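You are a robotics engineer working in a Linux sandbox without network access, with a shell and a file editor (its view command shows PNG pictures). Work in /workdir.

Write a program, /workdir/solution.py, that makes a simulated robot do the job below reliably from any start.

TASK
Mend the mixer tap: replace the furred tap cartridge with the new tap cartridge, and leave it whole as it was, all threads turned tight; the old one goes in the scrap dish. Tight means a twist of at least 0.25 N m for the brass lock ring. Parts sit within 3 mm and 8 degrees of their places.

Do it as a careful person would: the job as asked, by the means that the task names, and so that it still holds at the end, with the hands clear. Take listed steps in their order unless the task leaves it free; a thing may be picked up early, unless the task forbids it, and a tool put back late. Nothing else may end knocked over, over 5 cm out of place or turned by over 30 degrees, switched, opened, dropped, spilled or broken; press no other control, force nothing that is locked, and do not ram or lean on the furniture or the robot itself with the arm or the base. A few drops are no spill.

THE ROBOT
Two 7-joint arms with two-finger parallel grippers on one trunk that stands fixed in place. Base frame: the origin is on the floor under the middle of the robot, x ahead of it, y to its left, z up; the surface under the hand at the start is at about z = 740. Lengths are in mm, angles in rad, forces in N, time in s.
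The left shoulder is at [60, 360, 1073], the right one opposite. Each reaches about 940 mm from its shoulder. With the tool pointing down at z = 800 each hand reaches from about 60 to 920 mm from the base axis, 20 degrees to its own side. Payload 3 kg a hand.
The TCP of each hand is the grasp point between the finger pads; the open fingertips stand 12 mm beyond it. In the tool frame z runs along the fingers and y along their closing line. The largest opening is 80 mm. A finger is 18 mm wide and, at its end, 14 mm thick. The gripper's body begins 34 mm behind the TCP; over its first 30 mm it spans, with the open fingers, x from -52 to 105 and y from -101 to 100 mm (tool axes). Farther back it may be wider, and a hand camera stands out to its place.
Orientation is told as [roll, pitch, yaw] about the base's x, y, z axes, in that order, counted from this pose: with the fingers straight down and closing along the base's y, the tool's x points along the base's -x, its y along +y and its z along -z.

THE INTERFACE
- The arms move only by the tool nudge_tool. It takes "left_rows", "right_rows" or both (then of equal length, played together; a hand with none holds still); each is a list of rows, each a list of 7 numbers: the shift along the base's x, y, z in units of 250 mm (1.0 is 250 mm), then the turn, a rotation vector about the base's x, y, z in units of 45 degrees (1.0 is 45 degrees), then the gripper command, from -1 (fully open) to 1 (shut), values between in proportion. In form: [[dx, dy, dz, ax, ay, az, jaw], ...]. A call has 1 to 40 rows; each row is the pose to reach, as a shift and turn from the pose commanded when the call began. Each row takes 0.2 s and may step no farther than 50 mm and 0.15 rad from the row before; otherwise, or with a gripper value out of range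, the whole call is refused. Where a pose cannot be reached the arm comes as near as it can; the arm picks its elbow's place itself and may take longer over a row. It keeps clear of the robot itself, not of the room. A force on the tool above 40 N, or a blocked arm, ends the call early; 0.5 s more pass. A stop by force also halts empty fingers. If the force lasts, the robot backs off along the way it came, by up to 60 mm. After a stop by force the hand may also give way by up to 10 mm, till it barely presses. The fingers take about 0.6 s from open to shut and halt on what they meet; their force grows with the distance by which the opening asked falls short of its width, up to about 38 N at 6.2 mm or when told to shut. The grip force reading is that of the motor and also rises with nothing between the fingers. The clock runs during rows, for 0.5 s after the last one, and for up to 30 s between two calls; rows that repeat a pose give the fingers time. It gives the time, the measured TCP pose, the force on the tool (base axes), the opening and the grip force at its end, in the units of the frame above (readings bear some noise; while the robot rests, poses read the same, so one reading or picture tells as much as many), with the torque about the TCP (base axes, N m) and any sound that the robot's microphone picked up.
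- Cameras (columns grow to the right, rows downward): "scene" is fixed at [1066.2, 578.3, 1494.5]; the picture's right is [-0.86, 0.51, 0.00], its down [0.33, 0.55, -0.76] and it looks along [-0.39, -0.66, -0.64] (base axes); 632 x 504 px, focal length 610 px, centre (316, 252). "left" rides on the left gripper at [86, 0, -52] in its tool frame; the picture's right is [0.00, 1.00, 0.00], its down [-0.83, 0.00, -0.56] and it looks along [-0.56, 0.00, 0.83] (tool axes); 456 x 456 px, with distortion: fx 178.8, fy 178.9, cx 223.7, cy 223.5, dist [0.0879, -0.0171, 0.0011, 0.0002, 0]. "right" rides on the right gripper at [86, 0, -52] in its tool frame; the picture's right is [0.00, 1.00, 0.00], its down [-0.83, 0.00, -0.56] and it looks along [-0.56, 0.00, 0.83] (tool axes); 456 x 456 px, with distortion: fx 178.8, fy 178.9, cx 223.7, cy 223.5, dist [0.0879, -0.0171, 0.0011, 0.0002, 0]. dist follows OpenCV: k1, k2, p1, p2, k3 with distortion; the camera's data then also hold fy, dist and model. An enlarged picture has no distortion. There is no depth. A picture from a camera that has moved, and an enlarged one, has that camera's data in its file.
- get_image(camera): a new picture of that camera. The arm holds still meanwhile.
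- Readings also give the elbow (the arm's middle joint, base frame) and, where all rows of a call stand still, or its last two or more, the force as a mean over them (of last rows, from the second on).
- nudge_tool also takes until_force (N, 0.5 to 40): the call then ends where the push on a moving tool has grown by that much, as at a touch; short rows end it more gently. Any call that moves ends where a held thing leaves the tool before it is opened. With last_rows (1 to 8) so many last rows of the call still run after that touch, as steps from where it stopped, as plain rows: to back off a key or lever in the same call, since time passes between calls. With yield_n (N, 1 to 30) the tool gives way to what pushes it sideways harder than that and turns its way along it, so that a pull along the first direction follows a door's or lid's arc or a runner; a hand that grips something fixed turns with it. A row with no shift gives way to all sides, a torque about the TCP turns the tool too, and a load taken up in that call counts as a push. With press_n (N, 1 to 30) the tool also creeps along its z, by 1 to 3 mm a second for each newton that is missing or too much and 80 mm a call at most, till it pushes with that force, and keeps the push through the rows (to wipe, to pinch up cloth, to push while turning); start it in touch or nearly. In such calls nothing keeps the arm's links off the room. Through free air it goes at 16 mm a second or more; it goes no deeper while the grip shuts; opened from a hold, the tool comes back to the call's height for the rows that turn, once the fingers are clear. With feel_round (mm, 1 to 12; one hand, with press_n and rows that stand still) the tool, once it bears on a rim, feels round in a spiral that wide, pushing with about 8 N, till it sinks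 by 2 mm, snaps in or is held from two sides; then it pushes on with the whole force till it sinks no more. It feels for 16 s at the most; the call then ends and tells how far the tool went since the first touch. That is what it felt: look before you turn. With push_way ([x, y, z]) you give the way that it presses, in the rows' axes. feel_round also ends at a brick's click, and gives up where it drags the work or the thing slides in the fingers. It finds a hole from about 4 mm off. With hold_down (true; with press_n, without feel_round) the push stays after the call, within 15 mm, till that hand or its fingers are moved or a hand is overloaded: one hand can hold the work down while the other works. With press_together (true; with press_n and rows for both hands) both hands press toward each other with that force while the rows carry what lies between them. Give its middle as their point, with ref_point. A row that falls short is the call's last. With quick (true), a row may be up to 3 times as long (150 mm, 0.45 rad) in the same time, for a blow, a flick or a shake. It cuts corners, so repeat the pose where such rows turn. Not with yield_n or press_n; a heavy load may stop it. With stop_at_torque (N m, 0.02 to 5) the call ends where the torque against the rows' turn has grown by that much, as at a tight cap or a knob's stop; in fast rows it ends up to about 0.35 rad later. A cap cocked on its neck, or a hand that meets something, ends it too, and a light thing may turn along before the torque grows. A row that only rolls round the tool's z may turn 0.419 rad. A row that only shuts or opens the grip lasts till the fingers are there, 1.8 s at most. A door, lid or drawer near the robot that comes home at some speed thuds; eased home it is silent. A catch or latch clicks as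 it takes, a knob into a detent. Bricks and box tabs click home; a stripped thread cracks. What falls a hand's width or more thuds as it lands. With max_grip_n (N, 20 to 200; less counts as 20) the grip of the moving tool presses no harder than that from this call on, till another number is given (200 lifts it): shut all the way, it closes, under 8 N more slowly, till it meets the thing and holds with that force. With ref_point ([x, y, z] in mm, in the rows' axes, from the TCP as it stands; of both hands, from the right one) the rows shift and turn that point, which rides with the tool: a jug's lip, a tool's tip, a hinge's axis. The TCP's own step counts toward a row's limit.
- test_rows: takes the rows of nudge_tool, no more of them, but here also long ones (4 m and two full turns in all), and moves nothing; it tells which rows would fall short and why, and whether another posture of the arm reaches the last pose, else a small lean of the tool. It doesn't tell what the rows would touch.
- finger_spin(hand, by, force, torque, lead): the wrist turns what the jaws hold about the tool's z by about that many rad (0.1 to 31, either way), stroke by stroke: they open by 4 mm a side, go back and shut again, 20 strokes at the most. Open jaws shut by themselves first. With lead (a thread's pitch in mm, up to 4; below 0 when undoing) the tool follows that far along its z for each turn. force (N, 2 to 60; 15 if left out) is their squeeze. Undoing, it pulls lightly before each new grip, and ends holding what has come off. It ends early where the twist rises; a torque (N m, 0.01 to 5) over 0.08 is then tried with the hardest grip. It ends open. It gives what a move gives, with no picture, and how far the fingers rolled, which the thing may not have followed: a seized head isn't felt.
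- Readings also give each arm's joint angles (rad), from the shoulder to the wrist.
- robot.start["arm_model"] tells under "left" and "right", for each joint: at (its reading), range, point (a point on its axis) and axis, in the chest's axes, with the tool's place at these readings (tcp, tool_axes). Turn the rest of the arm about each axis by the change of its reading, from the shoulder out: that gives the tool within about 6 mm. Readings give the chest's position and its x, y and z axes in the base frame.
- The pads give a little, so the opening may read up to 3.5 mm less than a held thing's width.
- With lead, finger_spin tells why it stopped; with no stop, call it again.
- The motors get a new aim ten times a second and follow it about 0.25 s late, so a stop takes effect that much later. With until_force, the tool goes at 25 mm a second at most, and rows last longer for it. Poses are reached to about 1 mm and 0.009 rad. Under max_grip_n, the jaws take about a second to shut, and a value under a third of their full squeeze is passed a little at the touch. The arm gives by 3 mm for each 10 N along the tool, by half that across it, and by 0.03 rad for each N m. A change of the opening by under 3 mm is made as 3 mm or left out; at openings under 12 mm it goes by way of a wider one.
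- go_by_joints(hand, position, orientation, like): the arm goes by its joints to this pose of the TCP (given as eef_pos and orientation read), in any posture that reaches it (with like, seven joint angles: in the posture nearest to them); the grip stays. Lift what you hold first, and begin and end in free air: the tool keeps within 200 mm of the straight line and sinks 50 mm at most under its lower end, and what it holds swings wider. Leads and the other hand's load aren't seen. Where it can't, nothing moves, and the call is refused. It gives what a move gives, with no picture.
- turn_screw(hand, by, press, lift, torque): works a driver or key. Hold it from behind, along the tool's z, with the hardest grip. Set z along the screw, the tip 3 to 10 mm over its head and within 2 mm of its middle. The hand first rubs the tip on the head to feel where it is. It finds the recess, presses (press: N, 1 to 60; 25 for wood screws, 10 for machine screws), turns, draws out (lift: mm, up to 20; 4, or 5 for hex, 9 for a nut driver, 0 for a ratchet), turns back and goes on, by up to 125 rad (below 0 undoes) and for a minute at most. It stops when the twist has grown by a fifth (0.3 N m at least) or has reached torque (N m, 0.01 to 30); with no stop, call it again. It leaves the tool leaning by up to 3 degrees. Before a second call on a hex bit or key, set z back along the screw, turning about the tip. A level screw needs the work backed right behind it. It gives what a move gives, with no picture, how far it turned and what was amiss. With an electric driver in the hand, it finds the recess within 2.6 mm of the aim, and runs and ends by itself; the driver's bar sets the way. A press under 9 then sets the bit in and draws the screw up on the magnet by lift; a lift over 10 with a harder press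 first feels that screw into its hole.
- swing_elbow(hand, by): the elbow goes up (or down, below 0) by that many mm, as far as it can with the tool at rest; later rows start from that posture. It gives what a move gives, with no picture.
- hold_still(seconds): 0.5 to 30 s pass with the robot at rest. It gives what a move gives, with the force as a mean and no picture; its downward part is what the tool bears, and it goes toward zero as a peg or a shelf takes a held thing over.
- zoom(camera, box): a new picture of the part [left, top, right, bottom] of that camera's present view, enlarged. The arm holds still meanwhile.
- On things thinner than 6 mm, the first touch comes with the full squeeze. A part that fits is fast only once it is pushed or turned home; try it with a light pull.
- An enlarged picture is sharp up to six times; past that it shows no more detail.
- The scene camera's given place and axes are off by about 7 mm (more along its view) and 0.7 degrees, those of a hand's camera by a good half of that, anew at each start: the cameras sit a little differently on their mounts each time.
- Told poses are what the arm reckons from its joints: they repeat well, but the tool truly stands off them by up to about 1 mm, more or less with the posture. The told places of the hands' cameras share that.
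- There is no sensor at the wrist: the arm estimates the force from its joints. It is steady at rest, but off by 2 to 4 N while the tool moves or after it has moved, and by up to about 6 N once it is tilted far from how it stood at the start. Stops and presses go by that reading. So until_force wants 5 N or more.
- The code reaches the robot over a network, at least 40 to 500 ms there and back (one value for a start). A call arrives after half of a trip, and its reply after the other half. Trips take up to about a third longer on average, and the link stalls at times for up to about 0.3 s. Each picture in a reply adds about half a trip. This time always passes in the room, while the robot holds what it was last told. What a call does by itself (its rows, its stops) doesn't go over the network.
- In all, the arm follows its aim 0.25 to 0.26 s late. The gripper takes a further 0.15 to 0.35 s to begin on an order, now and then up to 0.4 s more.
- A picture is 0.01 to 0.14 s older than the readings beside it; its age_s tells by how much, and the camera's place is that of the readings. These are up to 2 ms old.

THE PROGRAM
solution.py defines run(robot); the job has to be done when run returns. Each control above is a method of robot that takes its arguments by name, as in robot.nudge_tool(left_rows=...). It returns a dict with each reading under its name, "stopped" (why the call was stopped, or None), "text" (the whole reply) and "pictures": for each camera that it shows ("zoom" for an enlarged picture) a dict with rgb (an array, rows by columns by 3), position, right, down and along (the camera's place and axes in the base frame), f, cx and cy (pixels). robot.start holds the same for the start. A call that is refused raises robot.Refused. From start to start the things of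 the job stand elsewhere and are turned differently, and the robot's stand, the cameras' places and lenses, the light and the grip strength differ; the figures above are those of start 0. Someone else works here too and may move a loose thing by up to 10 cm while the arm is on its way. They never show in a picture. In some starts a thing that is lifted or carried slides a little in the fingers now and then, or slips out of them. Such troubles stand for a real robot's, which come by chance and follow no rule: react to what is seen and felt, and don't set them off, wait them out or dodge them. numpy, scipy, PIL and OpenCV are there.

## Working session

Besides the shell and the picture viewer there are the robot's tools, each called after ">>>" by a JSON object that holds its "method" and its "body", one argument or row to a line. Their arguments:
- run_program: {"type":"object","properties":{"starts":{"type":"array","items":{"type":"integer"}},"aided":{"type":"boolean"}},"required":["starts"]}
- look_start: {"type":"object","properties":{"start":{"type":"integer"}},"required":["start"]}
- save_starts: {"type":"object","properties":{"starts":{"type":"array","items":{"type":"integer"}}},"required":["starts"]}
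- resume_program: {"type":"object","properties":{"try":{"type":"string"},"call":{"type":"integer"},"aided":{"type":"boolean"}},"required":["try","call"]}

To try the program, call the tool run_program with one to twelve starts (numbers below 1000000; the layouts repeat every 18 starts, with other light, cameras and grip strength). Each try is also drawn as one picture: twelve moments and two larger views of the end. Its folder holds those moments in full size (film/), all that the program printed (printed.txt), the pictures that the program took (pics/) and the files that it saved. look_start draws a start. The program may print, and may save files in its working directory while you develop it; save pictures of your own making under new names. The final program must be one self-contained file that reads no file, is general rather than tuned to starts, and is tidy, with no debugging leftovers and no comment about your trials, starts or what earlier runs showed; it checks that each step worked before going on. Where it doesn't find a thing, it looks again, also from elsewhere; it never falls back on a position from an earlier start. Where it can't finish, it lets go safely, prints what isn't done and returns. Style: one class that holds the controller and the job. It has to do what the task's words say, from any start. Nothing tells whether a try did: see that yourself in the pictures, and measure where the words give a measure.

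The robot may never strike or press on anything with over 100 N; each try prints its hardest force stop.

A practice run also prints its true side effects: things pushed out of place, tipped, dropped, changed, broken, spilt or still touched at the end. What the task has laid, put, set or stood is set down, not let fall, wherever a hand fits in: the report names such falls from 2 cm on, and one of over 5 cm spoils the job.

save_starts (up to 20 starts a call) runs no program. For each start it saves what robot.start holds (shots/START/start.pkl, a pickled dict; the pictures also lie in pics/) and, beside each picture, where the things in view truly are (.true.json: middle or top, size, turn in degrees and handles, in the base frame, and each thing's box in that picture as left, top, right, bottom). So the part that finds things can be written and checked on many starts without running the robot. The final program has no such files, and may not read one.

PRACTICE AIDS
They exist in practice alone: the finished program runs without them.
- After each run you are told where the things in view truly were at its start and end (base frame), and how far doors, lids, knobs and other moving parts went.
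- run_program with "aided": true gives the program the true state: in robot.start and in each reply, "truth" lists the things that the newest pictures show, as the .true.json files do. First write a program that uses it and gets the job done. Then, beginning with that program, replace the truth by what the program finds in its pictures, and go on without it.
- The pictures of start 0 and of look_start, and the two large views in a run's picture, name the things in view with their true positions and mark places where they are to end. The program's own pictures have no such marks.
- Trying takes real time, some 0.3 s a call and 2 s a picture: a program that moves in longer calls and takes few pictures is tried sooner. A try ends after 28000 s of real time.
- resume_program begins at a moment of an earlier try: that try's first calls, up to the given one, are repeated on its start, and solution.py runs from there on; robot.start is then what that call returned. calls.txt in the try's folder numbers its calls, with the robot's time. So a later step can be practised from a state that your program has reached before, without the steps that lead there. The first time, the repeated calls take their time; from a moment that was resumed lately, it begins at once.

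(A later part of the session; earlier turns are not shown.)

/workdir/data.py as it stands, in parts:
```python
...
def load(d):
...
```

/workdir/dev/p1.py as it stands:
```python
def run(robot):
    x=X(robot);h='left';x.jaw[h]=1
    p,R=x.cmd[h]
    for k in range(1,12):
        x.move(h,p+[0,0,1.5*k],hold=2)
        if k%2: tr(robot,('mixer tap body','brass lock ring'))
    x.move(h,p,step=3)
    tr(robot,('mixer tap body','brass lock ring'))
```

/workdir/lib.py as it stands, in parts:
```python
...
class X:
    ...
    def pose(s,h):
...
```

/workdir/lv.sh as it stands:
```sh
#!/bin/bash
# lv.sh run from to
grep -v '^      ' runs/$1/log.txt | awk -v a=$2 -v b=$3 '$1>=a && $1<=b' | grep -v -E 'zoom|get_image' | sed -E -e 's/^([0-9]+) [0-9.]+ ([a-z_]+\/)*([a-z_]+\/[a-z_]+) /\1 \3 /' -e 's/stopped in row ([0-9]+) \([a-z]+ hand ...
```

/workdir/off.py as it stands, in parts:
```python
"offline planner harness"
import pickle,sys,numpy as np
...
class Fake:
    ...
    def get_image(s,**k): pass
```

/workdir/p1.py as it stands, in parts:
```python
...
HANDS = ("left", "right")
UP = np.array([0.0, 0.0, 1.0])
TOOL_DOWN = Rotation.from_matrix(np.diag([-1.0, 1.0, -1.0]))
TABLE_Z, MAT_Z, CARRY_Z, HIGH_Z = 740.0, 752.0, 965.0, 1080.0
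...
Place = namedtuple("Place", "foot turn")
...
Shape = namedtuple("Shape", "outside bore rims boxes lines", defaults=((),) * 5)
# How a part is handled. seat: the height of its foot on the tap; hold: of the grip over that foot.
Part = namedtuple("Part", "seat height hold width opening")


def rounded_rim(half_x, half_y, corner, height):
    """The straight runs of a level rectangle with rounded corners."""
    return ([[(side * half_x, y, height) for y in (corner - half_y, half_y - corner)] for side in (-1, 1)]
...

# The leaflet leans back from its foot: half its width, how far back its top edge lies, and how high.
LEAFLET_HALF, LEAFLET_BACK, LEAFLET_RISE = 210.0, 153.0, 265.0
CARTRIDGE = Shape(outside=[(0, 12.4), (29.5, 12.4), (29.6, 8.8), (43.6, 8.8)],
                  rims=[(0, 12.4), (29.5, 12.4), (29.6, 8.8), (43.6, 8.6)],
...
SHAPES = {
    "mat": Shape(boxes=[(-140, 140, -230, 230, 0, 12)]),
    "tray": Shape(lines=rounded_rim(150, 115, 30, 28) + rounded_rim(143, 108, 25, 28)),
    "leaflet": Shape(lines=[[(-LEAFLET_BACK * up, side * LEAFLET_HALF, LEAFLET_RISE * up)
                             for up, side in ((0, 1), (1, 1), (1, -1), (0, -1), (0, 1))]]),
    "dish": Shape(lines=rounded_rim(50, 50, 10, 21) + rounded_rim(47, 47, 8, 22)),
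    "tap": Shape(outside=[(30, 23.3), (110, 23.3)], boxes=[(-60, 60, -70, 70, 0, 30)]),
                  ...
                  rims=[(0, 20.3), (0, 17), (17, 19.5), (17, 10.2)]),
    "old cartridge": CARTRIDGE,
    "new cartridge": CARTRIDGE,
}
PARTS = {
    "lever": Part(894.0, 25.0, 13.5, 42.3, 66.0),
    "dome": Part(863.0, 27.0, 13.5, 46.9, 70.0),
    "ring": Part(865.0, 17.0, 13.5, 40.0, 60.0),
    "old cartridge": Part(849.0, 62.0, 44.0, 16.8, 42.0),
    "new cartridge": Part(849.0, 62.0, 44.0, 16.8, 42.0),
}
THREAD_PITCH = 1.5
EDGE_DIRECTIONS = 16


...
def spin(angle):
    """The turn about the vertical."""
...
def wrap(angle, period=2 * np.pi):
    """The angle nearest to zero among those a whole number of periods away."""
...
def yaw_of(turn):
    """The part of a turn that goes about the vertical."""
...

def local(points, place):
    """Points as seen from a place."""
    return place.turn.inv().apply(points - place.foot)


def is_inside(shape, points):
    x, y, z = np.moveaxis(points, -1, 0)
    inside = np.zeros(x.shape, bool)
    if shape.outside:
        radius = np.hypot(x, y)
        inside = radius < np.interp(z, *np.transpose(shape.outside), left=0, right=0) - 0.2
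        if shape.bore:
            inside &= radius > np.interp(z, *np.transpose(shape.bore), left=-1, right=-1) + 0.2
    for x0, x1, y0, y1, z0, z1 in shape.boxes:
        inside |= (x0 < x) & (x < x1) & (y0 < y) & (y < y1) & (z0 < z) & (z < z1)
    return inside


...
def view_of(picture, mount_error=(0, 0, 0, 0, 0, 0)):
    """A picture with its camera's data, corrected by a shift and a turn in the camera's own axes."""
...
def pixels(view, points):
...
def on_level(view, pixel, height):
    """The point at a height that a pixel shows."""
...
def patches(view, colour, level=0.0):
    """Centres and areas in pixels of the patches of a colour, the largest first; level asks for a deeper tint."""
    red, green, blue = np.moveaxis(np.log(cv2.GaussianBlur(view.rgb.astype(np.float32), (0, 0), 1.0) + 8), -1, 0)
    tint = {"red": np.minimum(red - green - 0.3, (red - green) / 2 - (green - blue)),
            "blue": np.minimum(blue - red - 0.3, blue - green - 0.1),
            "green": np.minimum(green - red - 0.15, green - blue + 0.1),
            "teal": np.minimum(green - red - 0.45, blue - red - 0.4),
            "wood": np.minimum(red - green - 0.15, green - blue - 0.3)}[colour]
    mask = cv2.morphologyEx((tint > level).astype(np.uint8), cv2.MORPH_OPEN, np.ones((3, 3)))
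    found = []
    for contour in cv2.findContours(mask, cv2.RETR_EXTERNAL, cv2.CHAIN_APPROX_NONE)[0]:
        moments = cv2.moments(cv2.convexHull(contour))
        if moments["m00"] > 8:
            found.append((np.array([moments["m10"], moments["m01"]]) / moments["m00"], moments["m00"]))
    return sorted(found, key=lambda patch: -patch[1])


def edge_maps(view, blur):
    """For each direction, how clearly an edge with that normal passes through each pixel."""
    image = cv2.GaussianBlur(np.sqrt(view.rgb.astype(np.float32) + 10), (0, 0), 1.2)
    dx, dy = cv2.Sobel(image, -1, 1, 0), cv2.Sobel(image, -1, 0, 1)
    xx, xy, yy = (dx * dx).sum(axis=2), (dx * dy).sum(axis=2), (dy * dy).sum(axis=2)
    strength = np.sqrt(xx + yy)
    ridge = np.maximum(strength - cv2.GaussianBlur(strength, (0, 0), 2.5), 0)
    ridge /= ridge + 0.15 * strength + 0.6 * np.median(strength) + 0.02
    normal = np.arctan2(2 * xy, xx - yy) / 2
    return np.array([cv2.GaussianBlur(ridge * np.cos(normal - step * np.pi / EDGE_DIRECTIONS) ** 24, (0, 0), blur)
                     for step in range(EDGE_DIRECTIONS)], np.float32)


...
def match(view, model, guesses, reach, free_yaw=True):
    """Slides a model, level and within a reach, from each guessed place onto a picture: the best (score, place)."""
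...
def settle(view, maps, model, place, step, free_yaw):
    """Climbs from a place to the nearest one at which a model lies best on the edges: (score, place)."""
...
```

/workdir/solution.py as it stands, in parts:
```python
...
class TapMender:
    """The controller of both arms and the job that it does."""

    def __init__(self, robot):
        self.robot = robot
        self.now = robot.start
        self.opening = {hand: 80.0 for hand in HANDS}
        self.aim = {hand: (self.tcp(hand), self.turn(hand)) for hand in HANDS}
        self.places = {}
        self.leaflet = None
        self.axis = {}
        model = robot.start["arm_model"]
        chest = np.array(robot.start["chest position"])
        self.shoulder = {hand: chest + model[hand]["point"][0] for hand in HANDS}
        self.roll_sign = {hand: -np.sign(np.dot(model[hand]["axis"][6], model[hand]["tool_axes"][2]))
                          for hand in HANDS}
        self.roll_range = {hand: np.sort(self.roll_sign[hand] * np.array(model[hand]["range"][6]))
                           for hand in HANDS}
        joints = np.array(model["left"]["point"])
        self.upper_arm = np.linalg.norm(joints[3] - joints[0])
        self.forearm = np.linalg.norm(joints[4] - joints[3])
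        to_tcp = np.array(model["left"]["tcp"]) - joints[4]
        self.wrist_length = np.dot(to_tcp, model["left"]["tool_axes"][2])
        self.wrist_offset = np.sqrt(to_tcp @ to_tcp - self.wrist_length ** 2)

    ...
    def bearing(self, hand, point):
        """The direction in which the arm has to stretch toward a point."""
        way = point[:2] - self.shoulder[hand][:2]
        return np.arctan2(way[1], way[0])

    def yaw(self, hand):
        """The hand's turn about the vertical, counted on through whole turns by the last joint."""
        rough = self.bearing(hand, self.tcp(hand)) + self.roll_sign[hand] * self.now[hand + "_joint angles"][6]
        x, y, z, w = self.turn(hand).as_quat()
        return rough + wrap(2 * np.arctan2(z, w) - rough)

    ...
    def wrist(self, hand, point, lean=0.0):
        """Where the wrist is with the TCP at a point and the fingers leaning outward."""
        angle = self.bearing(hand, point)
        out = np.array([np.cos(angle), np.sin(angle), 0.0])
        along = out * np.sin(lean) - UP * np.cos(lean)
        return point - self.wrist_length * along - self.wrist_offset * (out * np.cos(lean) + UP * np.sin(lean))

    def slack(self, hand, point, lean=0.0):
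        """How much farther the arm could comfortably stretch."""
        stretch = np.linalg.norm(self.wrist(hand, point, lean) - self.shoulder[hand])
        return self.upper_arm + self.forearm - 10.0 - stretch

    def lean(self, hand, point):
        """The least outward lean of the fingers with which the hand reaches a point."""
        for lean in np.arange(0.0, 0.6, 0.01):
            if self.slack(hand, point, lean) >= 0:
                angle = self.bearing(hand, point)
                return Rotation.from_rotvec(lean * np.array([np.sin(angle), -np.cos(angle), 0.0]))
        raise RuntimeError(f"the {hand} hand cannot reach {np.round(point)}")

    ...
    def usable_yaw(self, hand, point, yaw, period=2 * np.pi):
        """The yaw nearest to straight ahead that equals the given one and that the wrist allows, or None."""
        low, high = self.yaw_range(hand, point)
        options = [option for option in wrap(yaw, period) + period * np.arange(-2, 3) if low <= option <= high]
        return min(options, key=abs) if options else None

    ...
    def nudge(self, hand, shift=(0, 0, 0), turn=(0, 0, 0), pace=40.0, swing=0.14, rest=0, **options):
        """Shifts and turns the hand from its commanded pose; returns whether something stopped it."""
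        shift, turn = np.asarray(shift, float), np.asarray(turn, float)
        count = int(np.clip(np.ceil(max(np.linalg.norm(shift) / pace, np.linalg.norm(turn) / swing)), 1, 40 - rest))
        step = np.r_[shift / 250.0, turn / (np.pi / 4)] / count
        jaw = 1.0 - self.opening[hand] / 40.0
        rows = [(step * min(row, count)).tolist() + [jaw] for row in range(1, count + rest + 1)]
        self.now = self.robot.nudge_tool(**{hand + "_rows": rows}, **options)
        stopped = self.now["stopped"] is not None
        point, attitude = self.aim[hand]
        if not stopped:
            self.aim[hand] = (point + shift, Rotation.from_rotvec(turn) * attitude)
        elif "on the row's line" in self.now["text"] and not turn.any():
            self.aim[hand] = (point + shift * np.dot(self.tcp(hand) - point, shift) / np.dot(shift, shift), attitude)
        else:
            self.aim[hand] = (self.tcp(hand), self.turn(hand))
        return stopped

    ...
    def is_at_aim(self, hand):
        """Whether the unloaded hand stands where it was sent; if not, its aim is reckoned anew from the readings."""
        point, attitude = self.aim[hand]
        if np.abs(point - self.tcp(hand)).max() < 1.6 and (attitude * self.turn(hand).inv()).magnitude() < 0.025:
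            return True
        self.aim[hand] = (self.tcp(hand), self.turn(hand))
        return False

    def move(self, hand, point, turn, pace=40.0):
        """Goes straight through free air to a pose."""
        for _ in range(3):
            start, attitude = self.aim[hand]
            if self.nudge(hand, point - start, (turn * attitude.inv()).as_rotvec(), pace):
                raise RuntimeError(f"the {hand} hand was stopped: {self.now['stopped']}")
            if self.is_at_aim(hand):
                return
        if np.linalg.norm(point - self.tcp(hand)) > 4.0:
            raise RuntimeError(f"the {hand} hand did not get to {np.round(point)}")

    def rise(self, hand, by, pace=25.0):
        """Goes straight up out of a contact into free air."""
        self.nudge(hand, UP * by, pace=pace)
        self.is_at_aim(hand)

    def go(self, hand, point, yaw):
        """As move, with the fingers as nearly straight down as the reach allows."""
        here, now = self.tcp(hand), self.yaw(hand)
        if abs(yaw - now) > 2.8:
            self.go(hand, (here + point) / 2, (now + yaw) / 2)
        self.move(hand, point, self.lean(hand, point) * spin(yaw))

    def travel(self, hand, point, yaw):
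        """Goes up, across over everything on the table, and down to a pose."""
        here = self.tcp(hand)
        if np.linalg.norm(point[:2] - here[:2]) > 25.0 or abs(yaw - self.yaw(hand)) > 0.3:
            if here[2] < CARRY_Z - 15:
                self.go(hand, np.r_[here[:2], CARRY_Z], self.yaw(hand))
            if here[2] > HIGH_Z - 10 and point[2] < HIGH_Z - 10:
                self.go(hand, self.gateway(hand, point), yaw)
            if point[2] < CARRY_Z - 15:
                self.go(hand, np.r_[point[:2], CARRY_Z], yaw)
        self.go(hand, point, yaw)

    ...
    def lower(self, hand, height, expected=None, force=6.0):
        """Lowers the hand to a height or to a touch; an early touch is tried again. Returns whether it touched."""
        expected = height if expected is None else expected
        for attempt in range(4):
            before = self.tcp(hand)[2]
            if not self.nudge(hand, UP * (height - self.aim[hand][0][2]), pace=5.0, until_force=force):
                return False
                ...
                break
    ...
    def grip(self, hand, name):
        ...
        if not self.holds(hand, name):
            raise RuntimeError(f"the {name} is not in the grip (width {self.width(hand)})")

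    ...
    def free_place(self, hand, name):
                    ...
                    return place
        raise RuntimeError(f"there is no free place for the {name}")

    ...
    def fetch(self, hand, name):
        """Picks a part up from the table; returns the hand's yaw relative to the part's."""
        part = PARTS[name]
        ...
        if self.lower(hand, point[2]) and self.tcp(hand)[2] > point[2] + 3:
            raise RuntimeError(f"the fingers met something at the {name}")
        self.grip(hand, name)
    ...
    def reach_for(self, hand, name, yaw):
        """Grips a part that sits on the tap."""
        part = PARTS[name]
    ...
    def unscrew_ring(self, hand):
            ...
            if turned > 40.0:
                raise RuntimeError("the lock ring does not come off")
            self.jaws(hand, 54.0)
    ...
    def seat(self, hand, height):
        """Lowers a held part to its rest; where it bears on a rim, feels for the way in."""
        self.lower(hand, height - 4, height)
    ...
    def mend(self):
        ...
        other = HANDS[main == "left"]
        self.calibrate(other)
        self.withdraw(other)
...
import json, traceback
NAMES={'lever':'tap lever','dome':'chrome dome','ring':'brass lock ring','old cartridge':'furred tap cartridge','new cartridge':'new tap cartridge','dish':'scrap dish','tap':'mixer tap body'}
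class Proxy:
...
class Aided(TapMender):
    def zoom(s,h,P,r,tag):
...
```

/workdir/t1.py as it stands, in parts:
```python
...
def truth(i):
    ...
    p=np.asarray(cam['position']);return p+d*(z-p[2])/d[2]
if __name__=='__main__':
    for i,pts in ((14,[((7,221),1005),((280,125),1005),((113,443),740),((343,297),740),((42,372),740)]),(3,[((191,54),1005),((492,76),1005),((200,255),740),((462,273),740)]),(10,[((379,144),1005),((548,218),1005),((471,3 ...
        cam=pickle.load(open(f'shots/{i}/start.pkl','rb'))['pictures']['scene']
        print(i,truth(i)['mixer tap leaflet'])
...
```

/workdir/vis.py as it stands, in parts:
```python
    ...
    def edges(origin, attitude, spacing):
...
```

View /workdir/tmp/m.png

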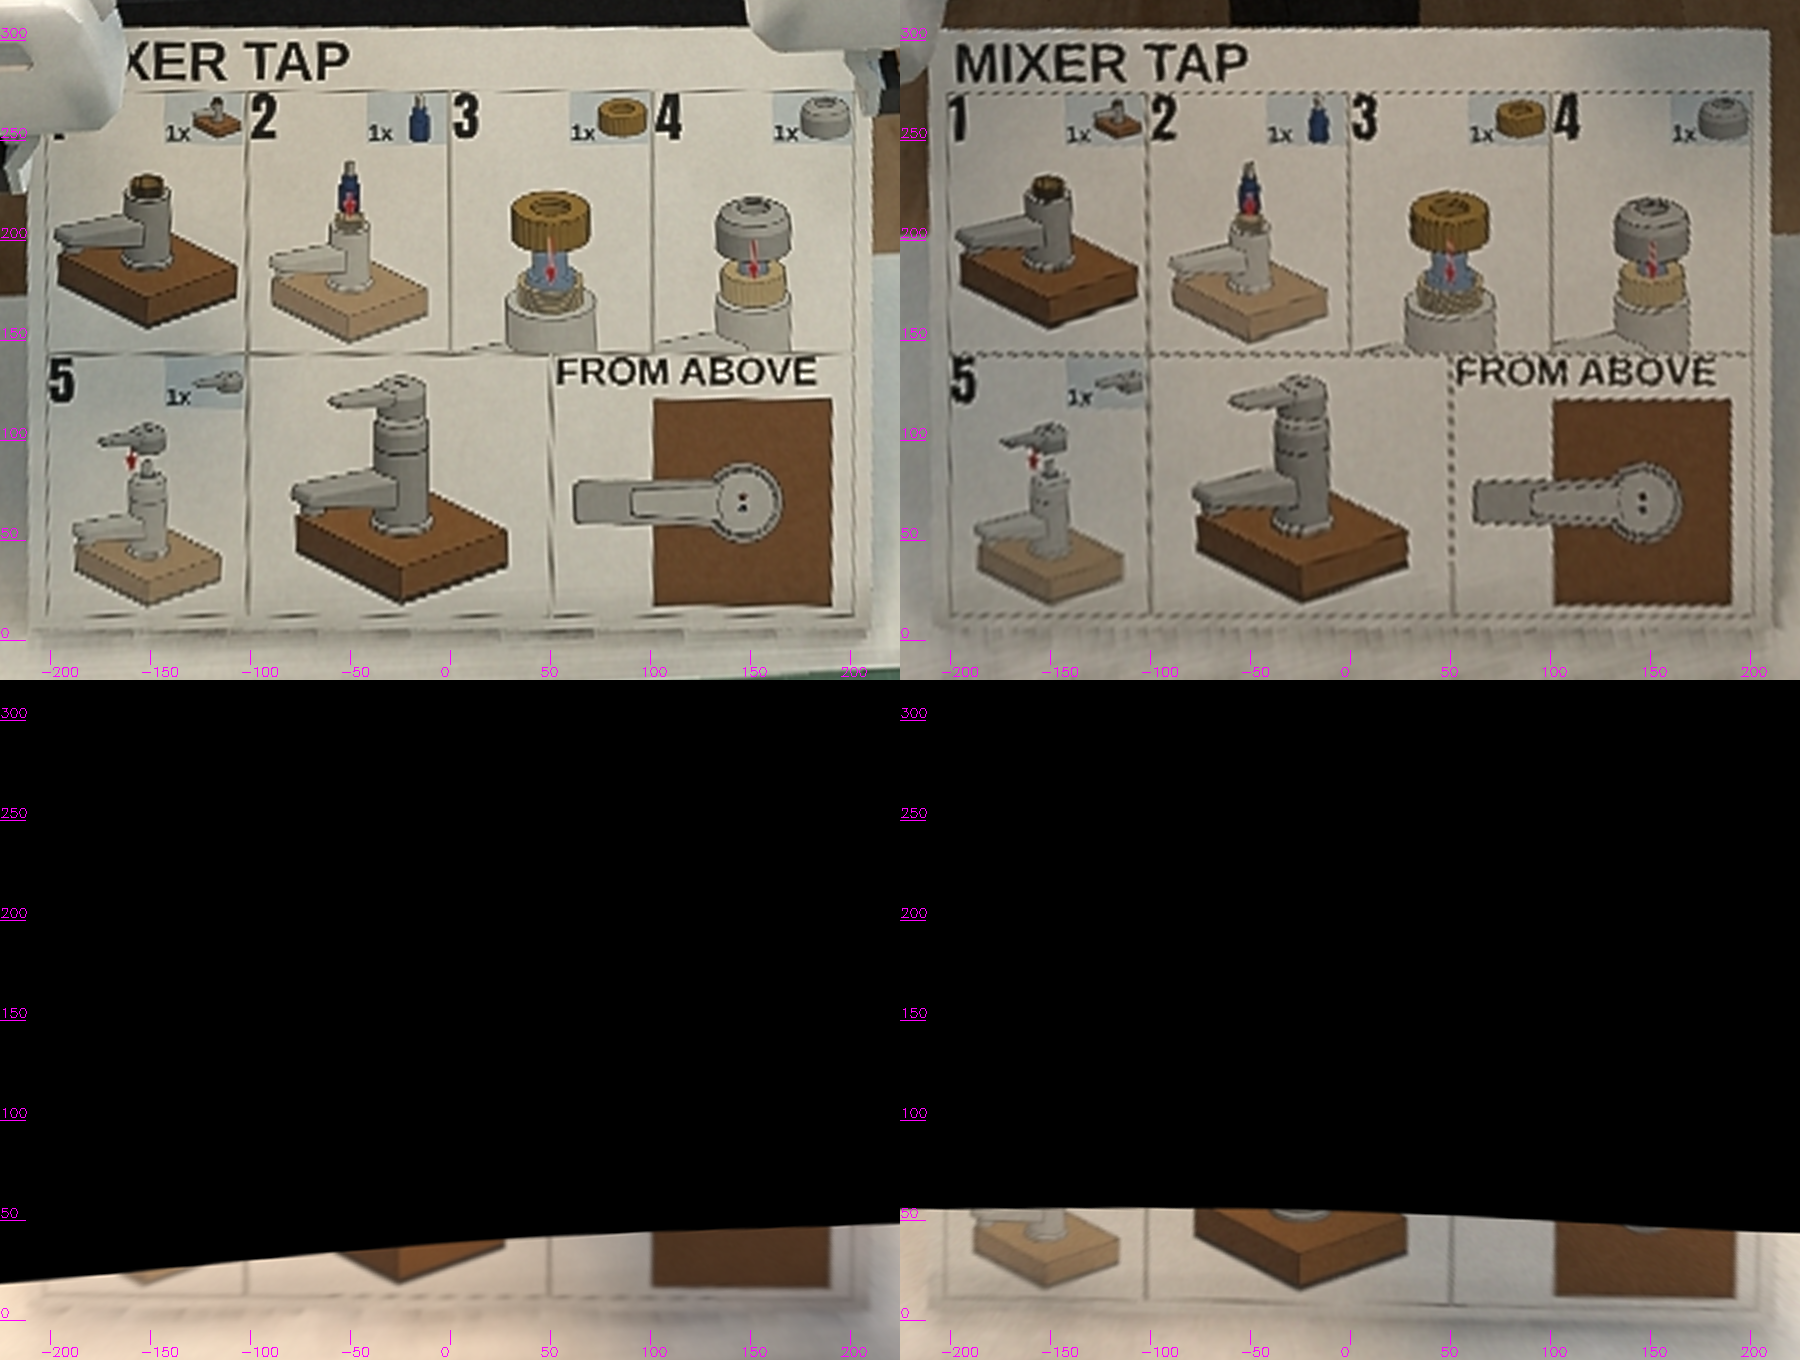

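```bash
cd /workdir && ./lv.sh 018_start109 140 240 215 | grep -v -E 'travel|withdraw|go/move' | head -80; python3 -c "
import pickle
s=pickle.load(open('shots/0/start.pkl','rb'));print(s.keys());print({k:v for k,v in s['pictures']['left'].items() if k!='rgb'})"
```

```text
145 fetch/lower l 5 [-0.0,-0.0,-25.0] 0.0 {'until_force': 6.0} -> [769.0,429.8,753.1] [0.0,-0.002,1.569] F [-0.3,0.0,0.5] Tz 0.13 w 59.8 g 0.0 el 1188.1 
146 grip/jaws l 1 [0.0,0.0,0.0] 0.0  -> [769.1,429.9,753.1] [0.0,-0.002,1.569] F [-0.2,-0.1,0.7] Tz 0.14 w 40.1 g 35.3 el 1188.1 
147 fetch/rise l 3 [0.0,0.0,40.0] 0.0  -> [768.9,430.1,793.0] [0.0,-0.002,1.569] F [1.1,-0.1,-1.4] Tz -0.14 w 39.8 g 33.4 el 1212.9 
153 bring/move l 1 [0.0,0.0,-34.5] 0.0  -> [773.6,39.7,929.9] [-0.002,0.0,1.309] F [0.7,0.0,-1.4] Tz -0.16 w 39.8 g 33.8 el 1190.0 
154 seat/lower l 11 [-0.0,-0.0,-51.5] 0.0 {'until_force': 6.0} -> [773.8,40.0,888.1] [-0.002,0.0,1.309] F [0.5,-0.8,1.0] Tz 0.07 w 39.8 g 33.8 el 1177.0 ["STOP11 touch
155 seat/lower l 2 [-0.0,-0.0,-9.1] 0.0 {'until_force': 6.0} -> [773.7,40.0,888.1] [0.0,0.0,1.309] F [0.0,-0.6,0.8] Tz 0.06 w 39.8 g 33.6 el 1177.0 ["STOP2 touch
156 screw_ring_on/seat l 3 [0.0,0.0,0.0] 0.0 {'press_n': 10.0,'feel_round': 3.0} -> [773.2,40.3,882.8] [-0.002,0.002,1.307] F [-0.6,-0.5,1.2] Tz 0.07 w 39.8 g 33.6 el 1175.9 ['the left tool went since the first touc
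157 screw_ring_on/roll l 20 [-0.0,-0.0,-1.1] -4.8 {'stop_at_torque': 0.35} -> [773.4,40.5,881.7] [0.0,0.002,2.8] F [1.0,0.1,2.0] Tz 0.06 w 39.8 g 33.7 el 1158.1 
158 screw_ring_on/jaws l 1 [0.0,0.0,0.0] 0.0  -> [773.4,40.5,881.7] [0.0,0.002,2.793] F [0.2,0.8,1.3] Tz 0.13 w 53.7 g 0.1 el 1158.1 
159 264.7 screw_ring_on l 3 [0.0,0.0,0.0] 0.0  -> [773.4,40.5,881.7] [0.0,0.002,2.793] F [0.2,0.7,1.4] Tz 0.12 w 53.7 g 0.0 el 1158.1 
160 screw_ring_on/roll l 12 [0.0,0.0,0.0] 4.8  -> [773.8,40.3,881.5] [-0.005,0.005,1.309] F [-0.7,0.3,0.2] Tz -0.03 w 53.7 g 0.1 el 1176.0 
161 screw_ring_on/move l 1 [0.8,-0.3,0.2] 0.0  -> [773.6,40.4,881.3] [0.003,0.0,1.309] F [-0.1,0.1,0.9] Tz 0.0 w 53.7 g 0.1 el 1172.7 
162 grip/jaws l 1 [0.0,0.0,0.0] 0.0  -> [773.2,40.0,881.4] [0.005,0.002,1.309] F [-4.2,1.6,2.4] Tz -0.03 w 40.3 g 35.0 el 1171.9 
163 screw_ring_on/roll l 20 [-0.0,-0.0,-1.1] -4.8 {'stop_at_torque': 0.35} -> [773.9,40.3,880.3] [0.004,0.002,2.791] F [-0.5,-2.0,1.2] Tz -0.13 w 40.1 g 35.0 el 1156.0 
164 screw_ring_on/jaws l 1 [0.0,0.0,0.0] 0.0  -> [773.9,40.4,880.3] [0.004,0.002,2.792] F [-0.2,-0.6,1.2] Tz -0.08 w 54.2 g 0.0 el 1156.0 
165 277.9 screw_ring_on l 3 [0.0,0.0,0.0] 0.0  -> [773.9,40.4,880.3] [0.004,0.002,2.792] F [-0.3,-0.6,1.2] Tz -0.09 w 54.2 g 0.1 el 1156.0 
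166 screw_ring_on/roll l 12 [0.0,0.0,0.0] 4.8  -> [774.6,39.8,880.7] [0.004,0.001,1.313] F [0.0,0.6,0.8] Tz 0.03 w 54.2 g 0.0 el 1171.1 
167 screw_ring_on/move l 1 [0.0,0.0,-0.0] 0.0  -> [774.4,39.8,880.4] [0.003,0.0,1.304] F [0.4,0.9,1.0] Tz 0.04 w 54.2 g 0.1 el 1170.0 
168 grip/jaws l 1 [0.0,0.0,0.0] 0.0  -> [773.5,40.2,880.2] [0.005,0.0,1.304] F [-4.8,1.7,2.5] Tz 0.04 w 40.5 g 35.7 el 1171.0 
169 screw_ring_on/roll l 20 [-0.0,-0.0,-1.1] -4.8 {'stop_at_torque': 0.35} -> [774.0,40.5,879.1] [0.004,0.005,2.792] F [0.3,-1.2,1.1] Tz -0.04 w 40.5 g 34.6 el 1156.1 
170 screw_ring_on/jaws l 1 [0.0,0.0,0.0] 0.0  -> [774.0,40.5,879.1] [0.004,0.005,2.792] F [0.8,-0.5,1.1] Tz -0.01 w 54.4 g 0.0 el 1156.1 
171 291.4 screw_ring_on l 3 [0.0,0.0,0.0] 0.0  -> [774.0,40.5,879.1] [0.004,0.005,2.792] F [0.9,-0.3,1.0] Tz -0.01 w 54.4 g 0.1 el 1156.1 
172 screw_ring_on/roll l 12 [0.0,0.0,0.0] 4.8  -> [774.7,39.8,879.5] [0.003,0.0,1.305] F [0.8,-0.8,1.2] Tz -0.06 w 54.4 g 0.1 el 1170.1 
173 screw_ring_on/move l 1 [0.0,0.0,0.0] 0.0  -> [774.2,40.2,879.6] [0.005,-0.002,1.3] F [0.3,-1.2,1.2] Tz -0.12 w 54.4 g 0.0 el 1170.1 
174 grip/jaws l 1 [0.0,0.0,0.0] 0.0  -> [773.6,40.3,879.3] [0.002,0.003,1.306] F [-0.6,-0.2,1.9] Tz -0.11 w 39.8 g 34.5 el 1172.0 
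175 screw_ring_on/roll l 40 [-0.0,-0.0,-1.1] -4.8 {'stop_at_torque': 0.35} -> [773.6,40.4,878.2] [0.0,0.003,3.052] F [0.3,1.5,2.1] Tz -0.21 w 39.8 g 34.2 el 1156.9 ['STOP39 the torque grew by the amount asked; the c
176 screw_ring_on/roll l 3 [-0.0,-0.0,-0.0] -0.08  -> [773.7,40.4,878.2] [0.0,0.005,2.988] F [0.1,0.3,1.5] Tz 0.37 w 39.8 g 33.7 el 1156.0 
177 screw_ring_on/roll l 3 [-0.0,-0.0,-0.0] -0.08  -> [773.8,40.3,878.2] [0.0,0.005,2.913] F [-0.2,-0.2,0.5] Tz 0.58 w 39.8 g 33.9 el 1156.1 
178 screw_ring_on/roll l 3 [-0.0,-0.0,-0.0] -0.08  -> [773.9,40.3,878.2] [0.0,0.005,2.838] F [-1.0,0.6,0.6] Tz 0.79 w 39.8 g 34.6 el 1154.9 
179 screw_ring_on/jaws l 1 [0.0,0.0,0.0] 0.0  -> [774.0,40.3,878.2] [0.0,0.005,2.818] F [-1.0,0.7,0.8] Tz 0.07 w 53.7 g 0.1 el 1155.0 
180 316.7 screw_ring_on l 3 [0.0,0.0,0.0] 0.0  -> [773.9,40.3,878.2] [0.0,0.005,2.818] F [-1.1,0.6,0.7] Tz 0.1 w 53.7 g 0.0 el 1155.0 
181 screw_ring_on/rise l 3 [0.0,0.0,60.0] 0.0  -> [773.8,41.0,938.0] [0.0,0.005,2.818] F [0.7,-0.4,-0.2] Tz -0.06 w 53.7 g 0.1 el 1177.0 
189 fetch/lower l 5 [-0.0,-0.0,-25.0] 0.0 {'until_force': 6.0} -> [692.7,384.8,753.8] [0.0,0.0,0.003] F [0.9,-0.3,1.3] Tz 0.03 w 69.7 g 0.2 el 1246.0 
190 grip/jaws l 1 [0.0,0.0,0.0] 0.0  -> [692.6,384.9,753.6] [0.0,0.0,0.003] F [1.0,-0.3,1.2] Tz 0.02 w 46.9 g 35.3 el 1246.0 
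191 fetch/rise l 3 [0.0,0.0,40.0] 0.0  -> [692.9,385.0,793.4] [0.0,0.002,0.003] F [0.2,0.4,-0.9] Tz -0.12 w 46.9 g 35.4 el 1270.2 
197 bring/move l 1 [0.0,0.0,-34.5] -0.0  -> [773.7,39.9,930.5] [0.002,0.001,0.007] F [-0.2,-0.3,0.1] Tz -0.06 w 46.9 g 34.9 el 1187.1 
198 seat/lower l 12 [-0.0,-0.0,-57.0] 0.0 {'until_force': 6.0} -> [774.1,40.4,895.5] [0.002,0.004,0.005] F [0.5,0.0,1.6] Tz 0.13 w 46.9 g 35.2 el 1175.1 ["STOP9 touch
199 seat/lower l 5 [-0.0,-0.0,-22.0] 0.0 {'until_force': 6.0} -> [774.1,40.5,895.6] [0.002,0.002,0.005] F [1.2,-0.1,1.1] Tz 0.07 w 46.9 g 35.2 el 1176.1 ["STOP3 touch
200 press_on/seat l 3 [0.0,0.0,0.0] 0.0 {'press_n': 10.0,'feel_round': 3.0} -> [773.6,40.6,877.5] [0.0,-0.007,0.007] F [-0.7,-0.2,3.7] Tz 0.01 w 46.9 g 35.7 el 1173.0 ['the left tool went since the first touch: [-0.
201 press_on/jaws l 1 [0.0,0.0,0.0] 0.0  -> [773.7,40.5,876.8] [0.0,-0.007,0.007] F [0.9,-0.3,2.1] Tz 0.02 w 70.0 g 0.0 el 1172.0 
202 press_on/rise l 2 [0.0,0.0,40.0] 0.0  -> [773.7,40.5,917.3] [0.0,-0.007,0.007] F [-0.2,-0.9,-1.0] Tz -0.13 w 70.0 g 0.1 el 1187.0 
203 press_on/move l 1 [0.4,-0.6,-1.5] -0.01  -> [774.3,40.3,915.6] [0.0,0.003,0.0] F [0.3,-0.1,0.8] Tz -0.12 w 22.8 g 0.1 el 1182.0 
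204 358.1 press_on l 12 [-0.0,-0.0,-45.0] 0.0 {'until_force': 32.0} -> [774.7,39.9,902.8] [0.0,-0.003,0.002] F [-0.1,-0.8,3.3] Tz -0.07 w 22.8 g 0.0 el 1179.1 ['heard: snap',"STOP10 touch
205 press_on/rise l 2 [0.0,0.0,45.0] 0.0  -> [773.7,39.3,946.2] [0.002,0.002,0.002] F [0.1,0.3,-0.2] Tz -0.12 w 22.8 g 0.1 el 1190.8 
212 fetch/lower l 5 [-0.0,-0.0,-25.0] 0.0 {'until_force': 6.0} -> [769.4,355.0,752.8] [0.0,-0.002,0.002] F [-1.0,0.1,2.8] Tz -0.04 w 66.5 g 0.1 el 1190.0 
213 grip/jaws l 1 [0.0,0.0,0.0] 0.0  -> [769.5,355.0,752.8] [0.0,-0.002,0.002] F [0.6,-0.2,0.8] Tz -0.01 w 42.2 g 35.1 el 1190.0 
214 fetch/rise l 3 [0.0,0.0,40.0] 0.0  -> [769.7,354.9,792.4] [0.0,0.0,0.002] F [0.7,-1.2,-1.4] Tz -0.1 w 42.2 g 35.2 el 1215.0 
221 bring/move l 1 [0.0,0.0,-34.5] 0.0  -> [774.3,40.9,931.0] [0.0,0.0,0.002] F [0.7,-0.1,-0.2] Tz -0.08 w 42.2 g 35.2 el 1189.0 
222 seat/lower l 6 [-0.0,-0.0,-26.0] 0.0 {'until_force': 6.0} -> [774.3,40.3,908.3] [0.0,-0.002,0.002] F [-1.0,-0.3,1.4] Tz 0.02 w 42.2 g 35.1 el 1181.9 ["STOP6 touch
223 press_on/jaws l 1 [0.0,0.0,0.0] 0.0  -> [774.3,40.3,908.2] [0.0,0.0,0.002] F [-0.3,-0.5,0.7] Tz 0.03 w 66.1 g 0.0 el 1181.9 
224 press_on/rise l 2 [0.0,0.0,40.0] 0.0  -> [773.9,40.6,948.3] [0.0,-0.002,0.002] F [0.2,-0.4,1.6] Tz -0.14 w 66.1 g 0.0 el 1193.0 
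225 press_on/move l 1 [0.0,0.0,-3.3] 0.0  -> [774.0,40.4,944.6] [0.0,-0.002,0.002] F [0.3,0.0,1.1] Tz 0.01 w 0.0 g 23.8 el 1191.9 
226 389.2 press_on l 12 [-0.0,-0.0,-45.0] 0.0 {'until_force': 32.0} -> [774.3,40.7,932.0] [0.0,-0.002,0.002] F [2.2,0.4,3.5] Tz -0.02 w 0.0 g 23.8 el 1189.0 ['heard: snap',"STOP9 touch
227 press_on/rise l 2 [0.0,0.0,45.0] 0.0  -> [774.1,40.6,975.6] [0.0,0.0,0.002] F [-0.6,-0.1,0.2] Tz -0.14 w 0.0 g 24.0 el 1197.1 
dict_keys(['stopped', 'text', 'time', 'left_eef_pos', 'left_orientation', 'left_ft_force', 'left_torque', 'left_gripper_width', 'left_grip_force', 'left_joint angles', 'left_elbow', 'right_eef_pos', 'right_orientation', 'right_ft_force', 'right_torque', 'right_gripper_width', 'right_grip_force', 'right_joint angles', 'right_elbow', 'chest position', 'chest axes', 'pictures', 'arm_model'])
{'position': array([ 460.9,  228.4, 1227.4]), 'right': array([-3.0e-04,  1.0e+00, -1.5e-03]), 'down': array([0.8278, 0.001 , 0.561 ]), 'along': array([ 0.561 , -0.0011, -0.8278]), 'f': 178.8, 'cx': 223.7, 'cy': 223.5, 'fy': 178.9, 'dist': array([ 0.0879, -0.0171,  0.0011,  0.0002,  0.    ]), 'model': 'radial', 'age_s': 0.135}
```

```bash
cd /workdir && python3 - <<'EOF'
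s=open('p1.py').read()
old=s[s.index('# The leaflet leans back'):s.index('CARTRIDGE = Shape')]
new='''def on_leaflet(y, way):
    """The point of the leaflet, which leans back from its foot, that lies so far along it and up it."""
    return -way * np.sin(LEAFLET_LEAN), y, way * np.cos(LEAFLET_LEAN)


LEAFLET_HALF, LEAFLET_LENGTH, LEAFLET_LEAN = 210.0, 306.0, np.pi / 6
# Its edges and printed frames as (y, way up, y, way up).
LEAFLET_LINES = [(-210, 0, -210, 306), (210, 0, 210, 306), (-210, 306, 210, 306), (-201, 11, -201, 274),
                 (201, 11, 201, 274), (-201, 11, 201, 11), (-201, 143, 201, 143), (-201, 274, 201, 274),
                 (-101, 11, -101, 274), (0, 143, 0, 274), (101, 143, 101, 274), (51, 11, 51, 143),
                 (102, 16, 102, 121), (191, 16, 191, 121), (102, 16, 191, 16), (102, 121, 191, 121)]
'''
s=s.replace(old,new)
old=s[s.index('    "leaflet": Shape('):s.index('    "dish": Shape(')]
s=s.replace(old,'    "leaflet": Shape(lines=[[on_leaflet(*line[:2]), on_leaflet(*line[2:])] for line in LEAFLET_LINES]),\n')
s=s.replace('''THREAD_PITCH = 1.5
''','''# The room that each thing takes up, as boxes. The dish keeps room for the cartridge that will stand in it.
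BULK = {
    "mat": [(-140, 140, -230, 230, 0, 12)],
    "tray": [(-150, 150, -115, 115, 0, 30), (-125, 125, -102, 102, 0, 60), (-90, 90, -75, 75, 0, 118)],
    "leaflet": [(-193, on_leaflet(0, way - 17)[0], -LEAFLET_HALF, LEAFLET_HALF, 0, on_leaflet(0, way)[2])
                for way in np.linspace(17, LEAFLET_LENGTH, 18)],
    "dish": [(-51, 51, -51, 51, 0, 23), (-20, 20, -20, 20, 0, 68)],
    "tap": [(-61, 61, -71, 71, 0, 31), (-27, 120, -27, 27, 0, 175)],
    "lever": [(-22, 76, -22, 22, 0, 32)],
    "dome": [(-24, 24, -24, 24, 0, 28)],
    "ring": [(-21, 21, -21, 21, 0, 17)],
    "old cartridge": [(-13, 13, -15, 15, 0, 62)],
    "new cartridge": [(-13, 13, -15, 15, 0, 62)],
}
LOOKS = {
    "mat": Looks("green", 12.0, 270.0, np.pi, 0.30),
    "tray": Looks("teal", 60.0, 190.0, np.pi, 0.18),
    "dish": Looks("red", 12.0, 70.0, np.pi / 2, 0.28),
    "tap": Looks("wood", 30.0, 92.0, np.pi, 0.22),
    "lever": Looks(None, 20.0, 28.0, 2 * np.pi, 0.15),
    "dome": Looks(None, 14.0, 28.0, 0.0, 0.14),
    "ring": Looks("wood", 10.0, 26.0, 0.0, 0.18),
    "old cartridge": Looks(None, 20.0, 36.0, np.pi, 0.15),
    "new cartridge": Looks("deep blue", 20.0, 36.0, np.pi, 0.15),
}
THREAD_PITCH = 1.5
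''')
s=s.replace('''Part = namedtuple("Part", "seat height hold width opening")
''','''Part = namedtuple("Part", "seat height hold width opening")
# How a thing is looked for: its colour and the height at which that shows, its radius, the yaw after which it
# looks the same again, and the least score of its edges.
Looks = namedtuple("Looks", "colour height radius period score")
''')
s=s.replace('''            "green": np''','''            "deep blue": np.minimum(blue - red - 0.55, blue - green - 0.28),
            "green": np''')
s=s.replace('''def edge_maps(view, blur):''','''def lever_dots(view, height):
    """The pixels of the red and the blue dot on the lever's top, or None."""
    best, least = None, 1.0
    for level in (0.0, 0.2, 0.4):
        for (red, red_area), (blue, blue_area) in product(patches(view, "red", level), patches(view, "blue", level)):
            gap = np.linalg.norm(on_level(view, red, height) - on_level(view, blue, height))
            size = np.sqrt(red_area * blue_area) / (0.24 * np.sum((red - blue) ** 2) + 1)
            misfit = np.abs(np.log([(gap / DOT_GAP) ** 2 + 1e-6, red_area / blue_area, size])).sum()
            if misfit < least:
                best, least = np.array([red, blue]), misfit
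    return best


def edge_maps(view, blur):''')
s=s.replace('THREAD_PITCH = 1.5\n','THREAD_PITCH, DOT_GAP, DOT_Z = 1.5, 8.0, 919.2\n')
open('p1.py','w').write(s)
EOF
cat > p2.py <<'EOF'


class TapMender:
    """The controller of both arms and the job that it does."""

    def __init__(self, robot):
        self.robot = robot
        self.now = robot.start
        self.opening = {hand: 80.0 for hand in HANDS}
        self.aim = {hand: (self.tcp(hand), self.turn(hand)) for hand in HANDS}
        self.places = {}
        self.fitted = ["old cartridge", "ring", "dome", "lever"]
        self.held = {hand: None for hand in HANDS}
        self.lens = {hand: robot.start["pictures"][hand] for hand in HANDS}
        self.mount = {hand: self.mount_of(hand) for hand in HANDS}
        self.mount_error = {hand: np.zeros(6) for hand in HANDS}
        model = robot.start["arm_model"]
        chest = np.array(robot.start["chest position"])
        self.shoulder = {hand: chest + model[hand]["point"][0] for hand in HANDS}
        self.roll_sign = {hand: -np.sign(np.dot(model[hand]["axis"][6], model[hand]["tool_axes"][2]))
                          for hand in HANDS}
        self.roll_range = {hand: np.sort(self.roll_sign[hand] * np.array(model[hand]["range"][6]))
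                           for hand in HANDS}
        joints = np.array(model["left"]["point"])
        self.upper_arm = np.linalg.norm(joints[3] - joints[0])
        self.forearm = np.linalg.norm(joints[4] - joints[3])
        to_tcp = np.array(model["left"]["tcp"]) - joints[4]
        self.wrist_length = np.dot(to_tcp, model["left"]["tool_axes"][2])
        self.wrist_offset = np.sqrt(to_tcp @ to_tcp - self.wrist_length ** 2)

    # ------------------------------------------------------------------ readings

    def tcp(self, hand):
        return np.array(self.now[hand + "_eef_pos"], float)

    def turn(self, hand):
        return Rotation.from_euler("xyz", self.now[hand + "_orientation"])

    def width(self, hand):
        return self.now[hand + "_gripper_width"]

    def bearing(self, hand, point):
        """The direction in which the arm has to stretch toward a point."""
        way = point[:2] - self.shoulder[hand][:2]
        return np.arctan2(way[1], way[0])

    def yaw(self, hand):
        """The hand's turn about the vertical, counted on through whole turns by the last joint."""
        rough = self.bearing(hand, self.tcp(hand)) + self.roll_sign[hand] * self.now[hand + "_joint angles"][6]
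        return rough + wrap(yaw_of(self.turn(hand)) - rough)

    def mount_of(self, hand):
        """The place and the axes of a hand's camera in the frame of that hand."""
        view = view_of(self.lens[hand])
        back = self.turn(hand).inv().as_matrix()
        return back @ (view.eye - self.tcp(hand)), back @ view.axes

    # ------------------------------------------------------------------ reach and clearance

    def wrist(self, hand, point, lean=0.0):
        """Where the wrist is with the TCP at a point and the fingers leaning outward."""
        angle = self.bearing(hand, point)
        out = np.array([np.cos(angle), np.sin(angle), 0.0])
        along = out * np.sin(lean) - UP * np.cos(lean)
        return point - self.wrist_length * along - self.wrist_offset * (out * np.cos(lean) + UP * np.sin(lean))

    def slack(self, hand, point, lean=0.0):
        """How much farther the arm could comfortably stretch."""
        stretch = np.linalg.norm(self.wrist(hand, point, lean) - self.shoulder[hand])
        return self.upper_arm + self.forearm - 10.0 - stretch

    def lean(self, hand, point):
        """The least outward lean of the fingers with which the hand reaches a point."""
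        for lean in np.arange(0.0, 0.6, 0.01):
            if self.slack(hand, point, lean) >= 0:
                angle = self.bearing(hand, point)
                return Rotation.from_rotvec(lean * np.array([np.sin(angle), -np.cos(angle), 0.0]))
        raise RuntimeError(f"the {hand} hand cannot reach {np.round(point)}")

    def yaw_range(self, hand, point):
        return self.bearing(hand, point) + self.roll_range[hand] + [0.35, -0.35]

    def usable_yaw(self, hand, point, yaw, period=2 * np.pi):
        """The yaw nearest to straight ahead that equals the given one and that the wrist allows, or None."""
        low, high = self.yaw_range(hand, point)
        options = [option for option in wrap(yaw, period) + period * np.arange(-2, 3) if low <= option <= high]
        return min(options, key=abs) if options else None

    def forearm_clearance(self, hand, point):
        """Distance from the forearm, which bulges toward the robot's middle, to the leaflet's top edge."""
        if "leaflet" not in self.places:
            return np.inf
        shoulder, wrist = self.shoulder[hand], self.wrist(hand, point)
        span = min(np.linalg.norm(wrist - shoulder), self.upper_arm + self.forearm - 1.0)
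        along = unit(wrist - shoulder)
        ahead = (span ** 2 + self.upper_arm ** 2 - self.forearm ** 2) / (2 * span)
        elbow = shoulder + along * ahead + unit(UP - along * along[2]) * np.sqrt(self.upper_arm ** 2 - ahead ** 2)
        inward = unit(np.cross(along, UP)) * np.sign(shoulder[1])
        forearm = np.concatenate([np.linspace(elbow, wrist, 20) + inward * bulge for bulge in (0, 45, 90)])
        points = local(forearm, self.places["leaflet"]) - on_leaflet(0, LEAFLET_LENGTH)
        points[:, 1] = np.maximum(np.abs(points[:, 1]) - LEAFLET_HALF, 0)
        return np.linalg.norm(points, axis=1).min()

    def skyline(self, ignore, margin):
        """A map of how high the known things stand within a margin of each point."""
        heights = np.full(MAP_CELLS, TABLE_Z, np.float32)
        boxes = [corners(box, place) for name, place in self.places.items() if name != ignore for box in BULK[name]]
        for box in sorted(boxes, key=lambda box: box[:, 2].max()):
            cv2.fillConvexPoly(heights, cv2.convexHull(cells(box)[:, ::-1].copy()), box[:, 2].max())
        size = 2 * round(margin / MAP_STEP) + 1
        return cv2.dilate(heights, cv2.getStructuringElement(cv2.MORPH_ELLIPSE, (size, size)))

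    def ground(self, point):
        """The height of the surface on which something would rest at a point."""
        for name, (half_x, half_y, height) in (("dish", (47, 47, 4)), ("tap", (60, 70, 30)), ("mat", (140, 230, 12))):
            if name in self.places and np.all(np.abs(local(point, self.places[name])[:2]) < (half_x, half_y)):
                return self.places[name].foot[2] + height
        return TABLE_Z

    def free_place(self, hand, name):
        """A bare, level spot near the tap where this hand can set a part down and fetch it again."""
        tap, part = self.places["tap"], PARTS[name]
        near, wide = self.skyline(name, 10.0), self.skyline(name, 16.0)
        spots = []
        for offset in product(range(-150, 181, 12), range(-420, 421, 12), [0]):
            foot = tap.foot + offset
            foot[2] = self.ground(foot)
            point = foot + UP * part.hold
            if foot[2] <= MAT_Z and heights_at(wide, foot) <= foot[2] + 1 and self.slack(hand, point) > 5:
                clearance = self.forearm_clearance(hand, point)
                if clearance > 55:
                    spots.append((np.linalg.norm(offset) + 12 * max(90 - clearance, 0), foot))
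        x0, x1, y0, y1, _, _ = BULK[name][0]
        sole = np.array(list(product(np.linspace(x0, x1, 7), (y0, 0, y1), [0])))
        for (_, foot), yaw in product(sorted(spots, key=lambda spot: spot[0]), (0, np.pi / 2, -np.pi / 2)):
            points = foot + spin(yaw).apply(sole)
            if (np.all(heights_at(wide, points) <= foot[2] + 1)
                    and all(self.ground(foot + spin(turn).apply([y1 + 6, 0, 0])) == foot[2] for turn in np.arange(8) * np.pi / 4)
                    and self.usable_yaw(hand, foot, yaw) is not None
                    and hand_fits(near, foot + UP * part.hold, spin(yaw), part.opening)):
                return Place(foot, spin(yaw))
        raise RuntimeError(f"there is no free place for the {name}")

    # ------------------------------------------------------------------ moving

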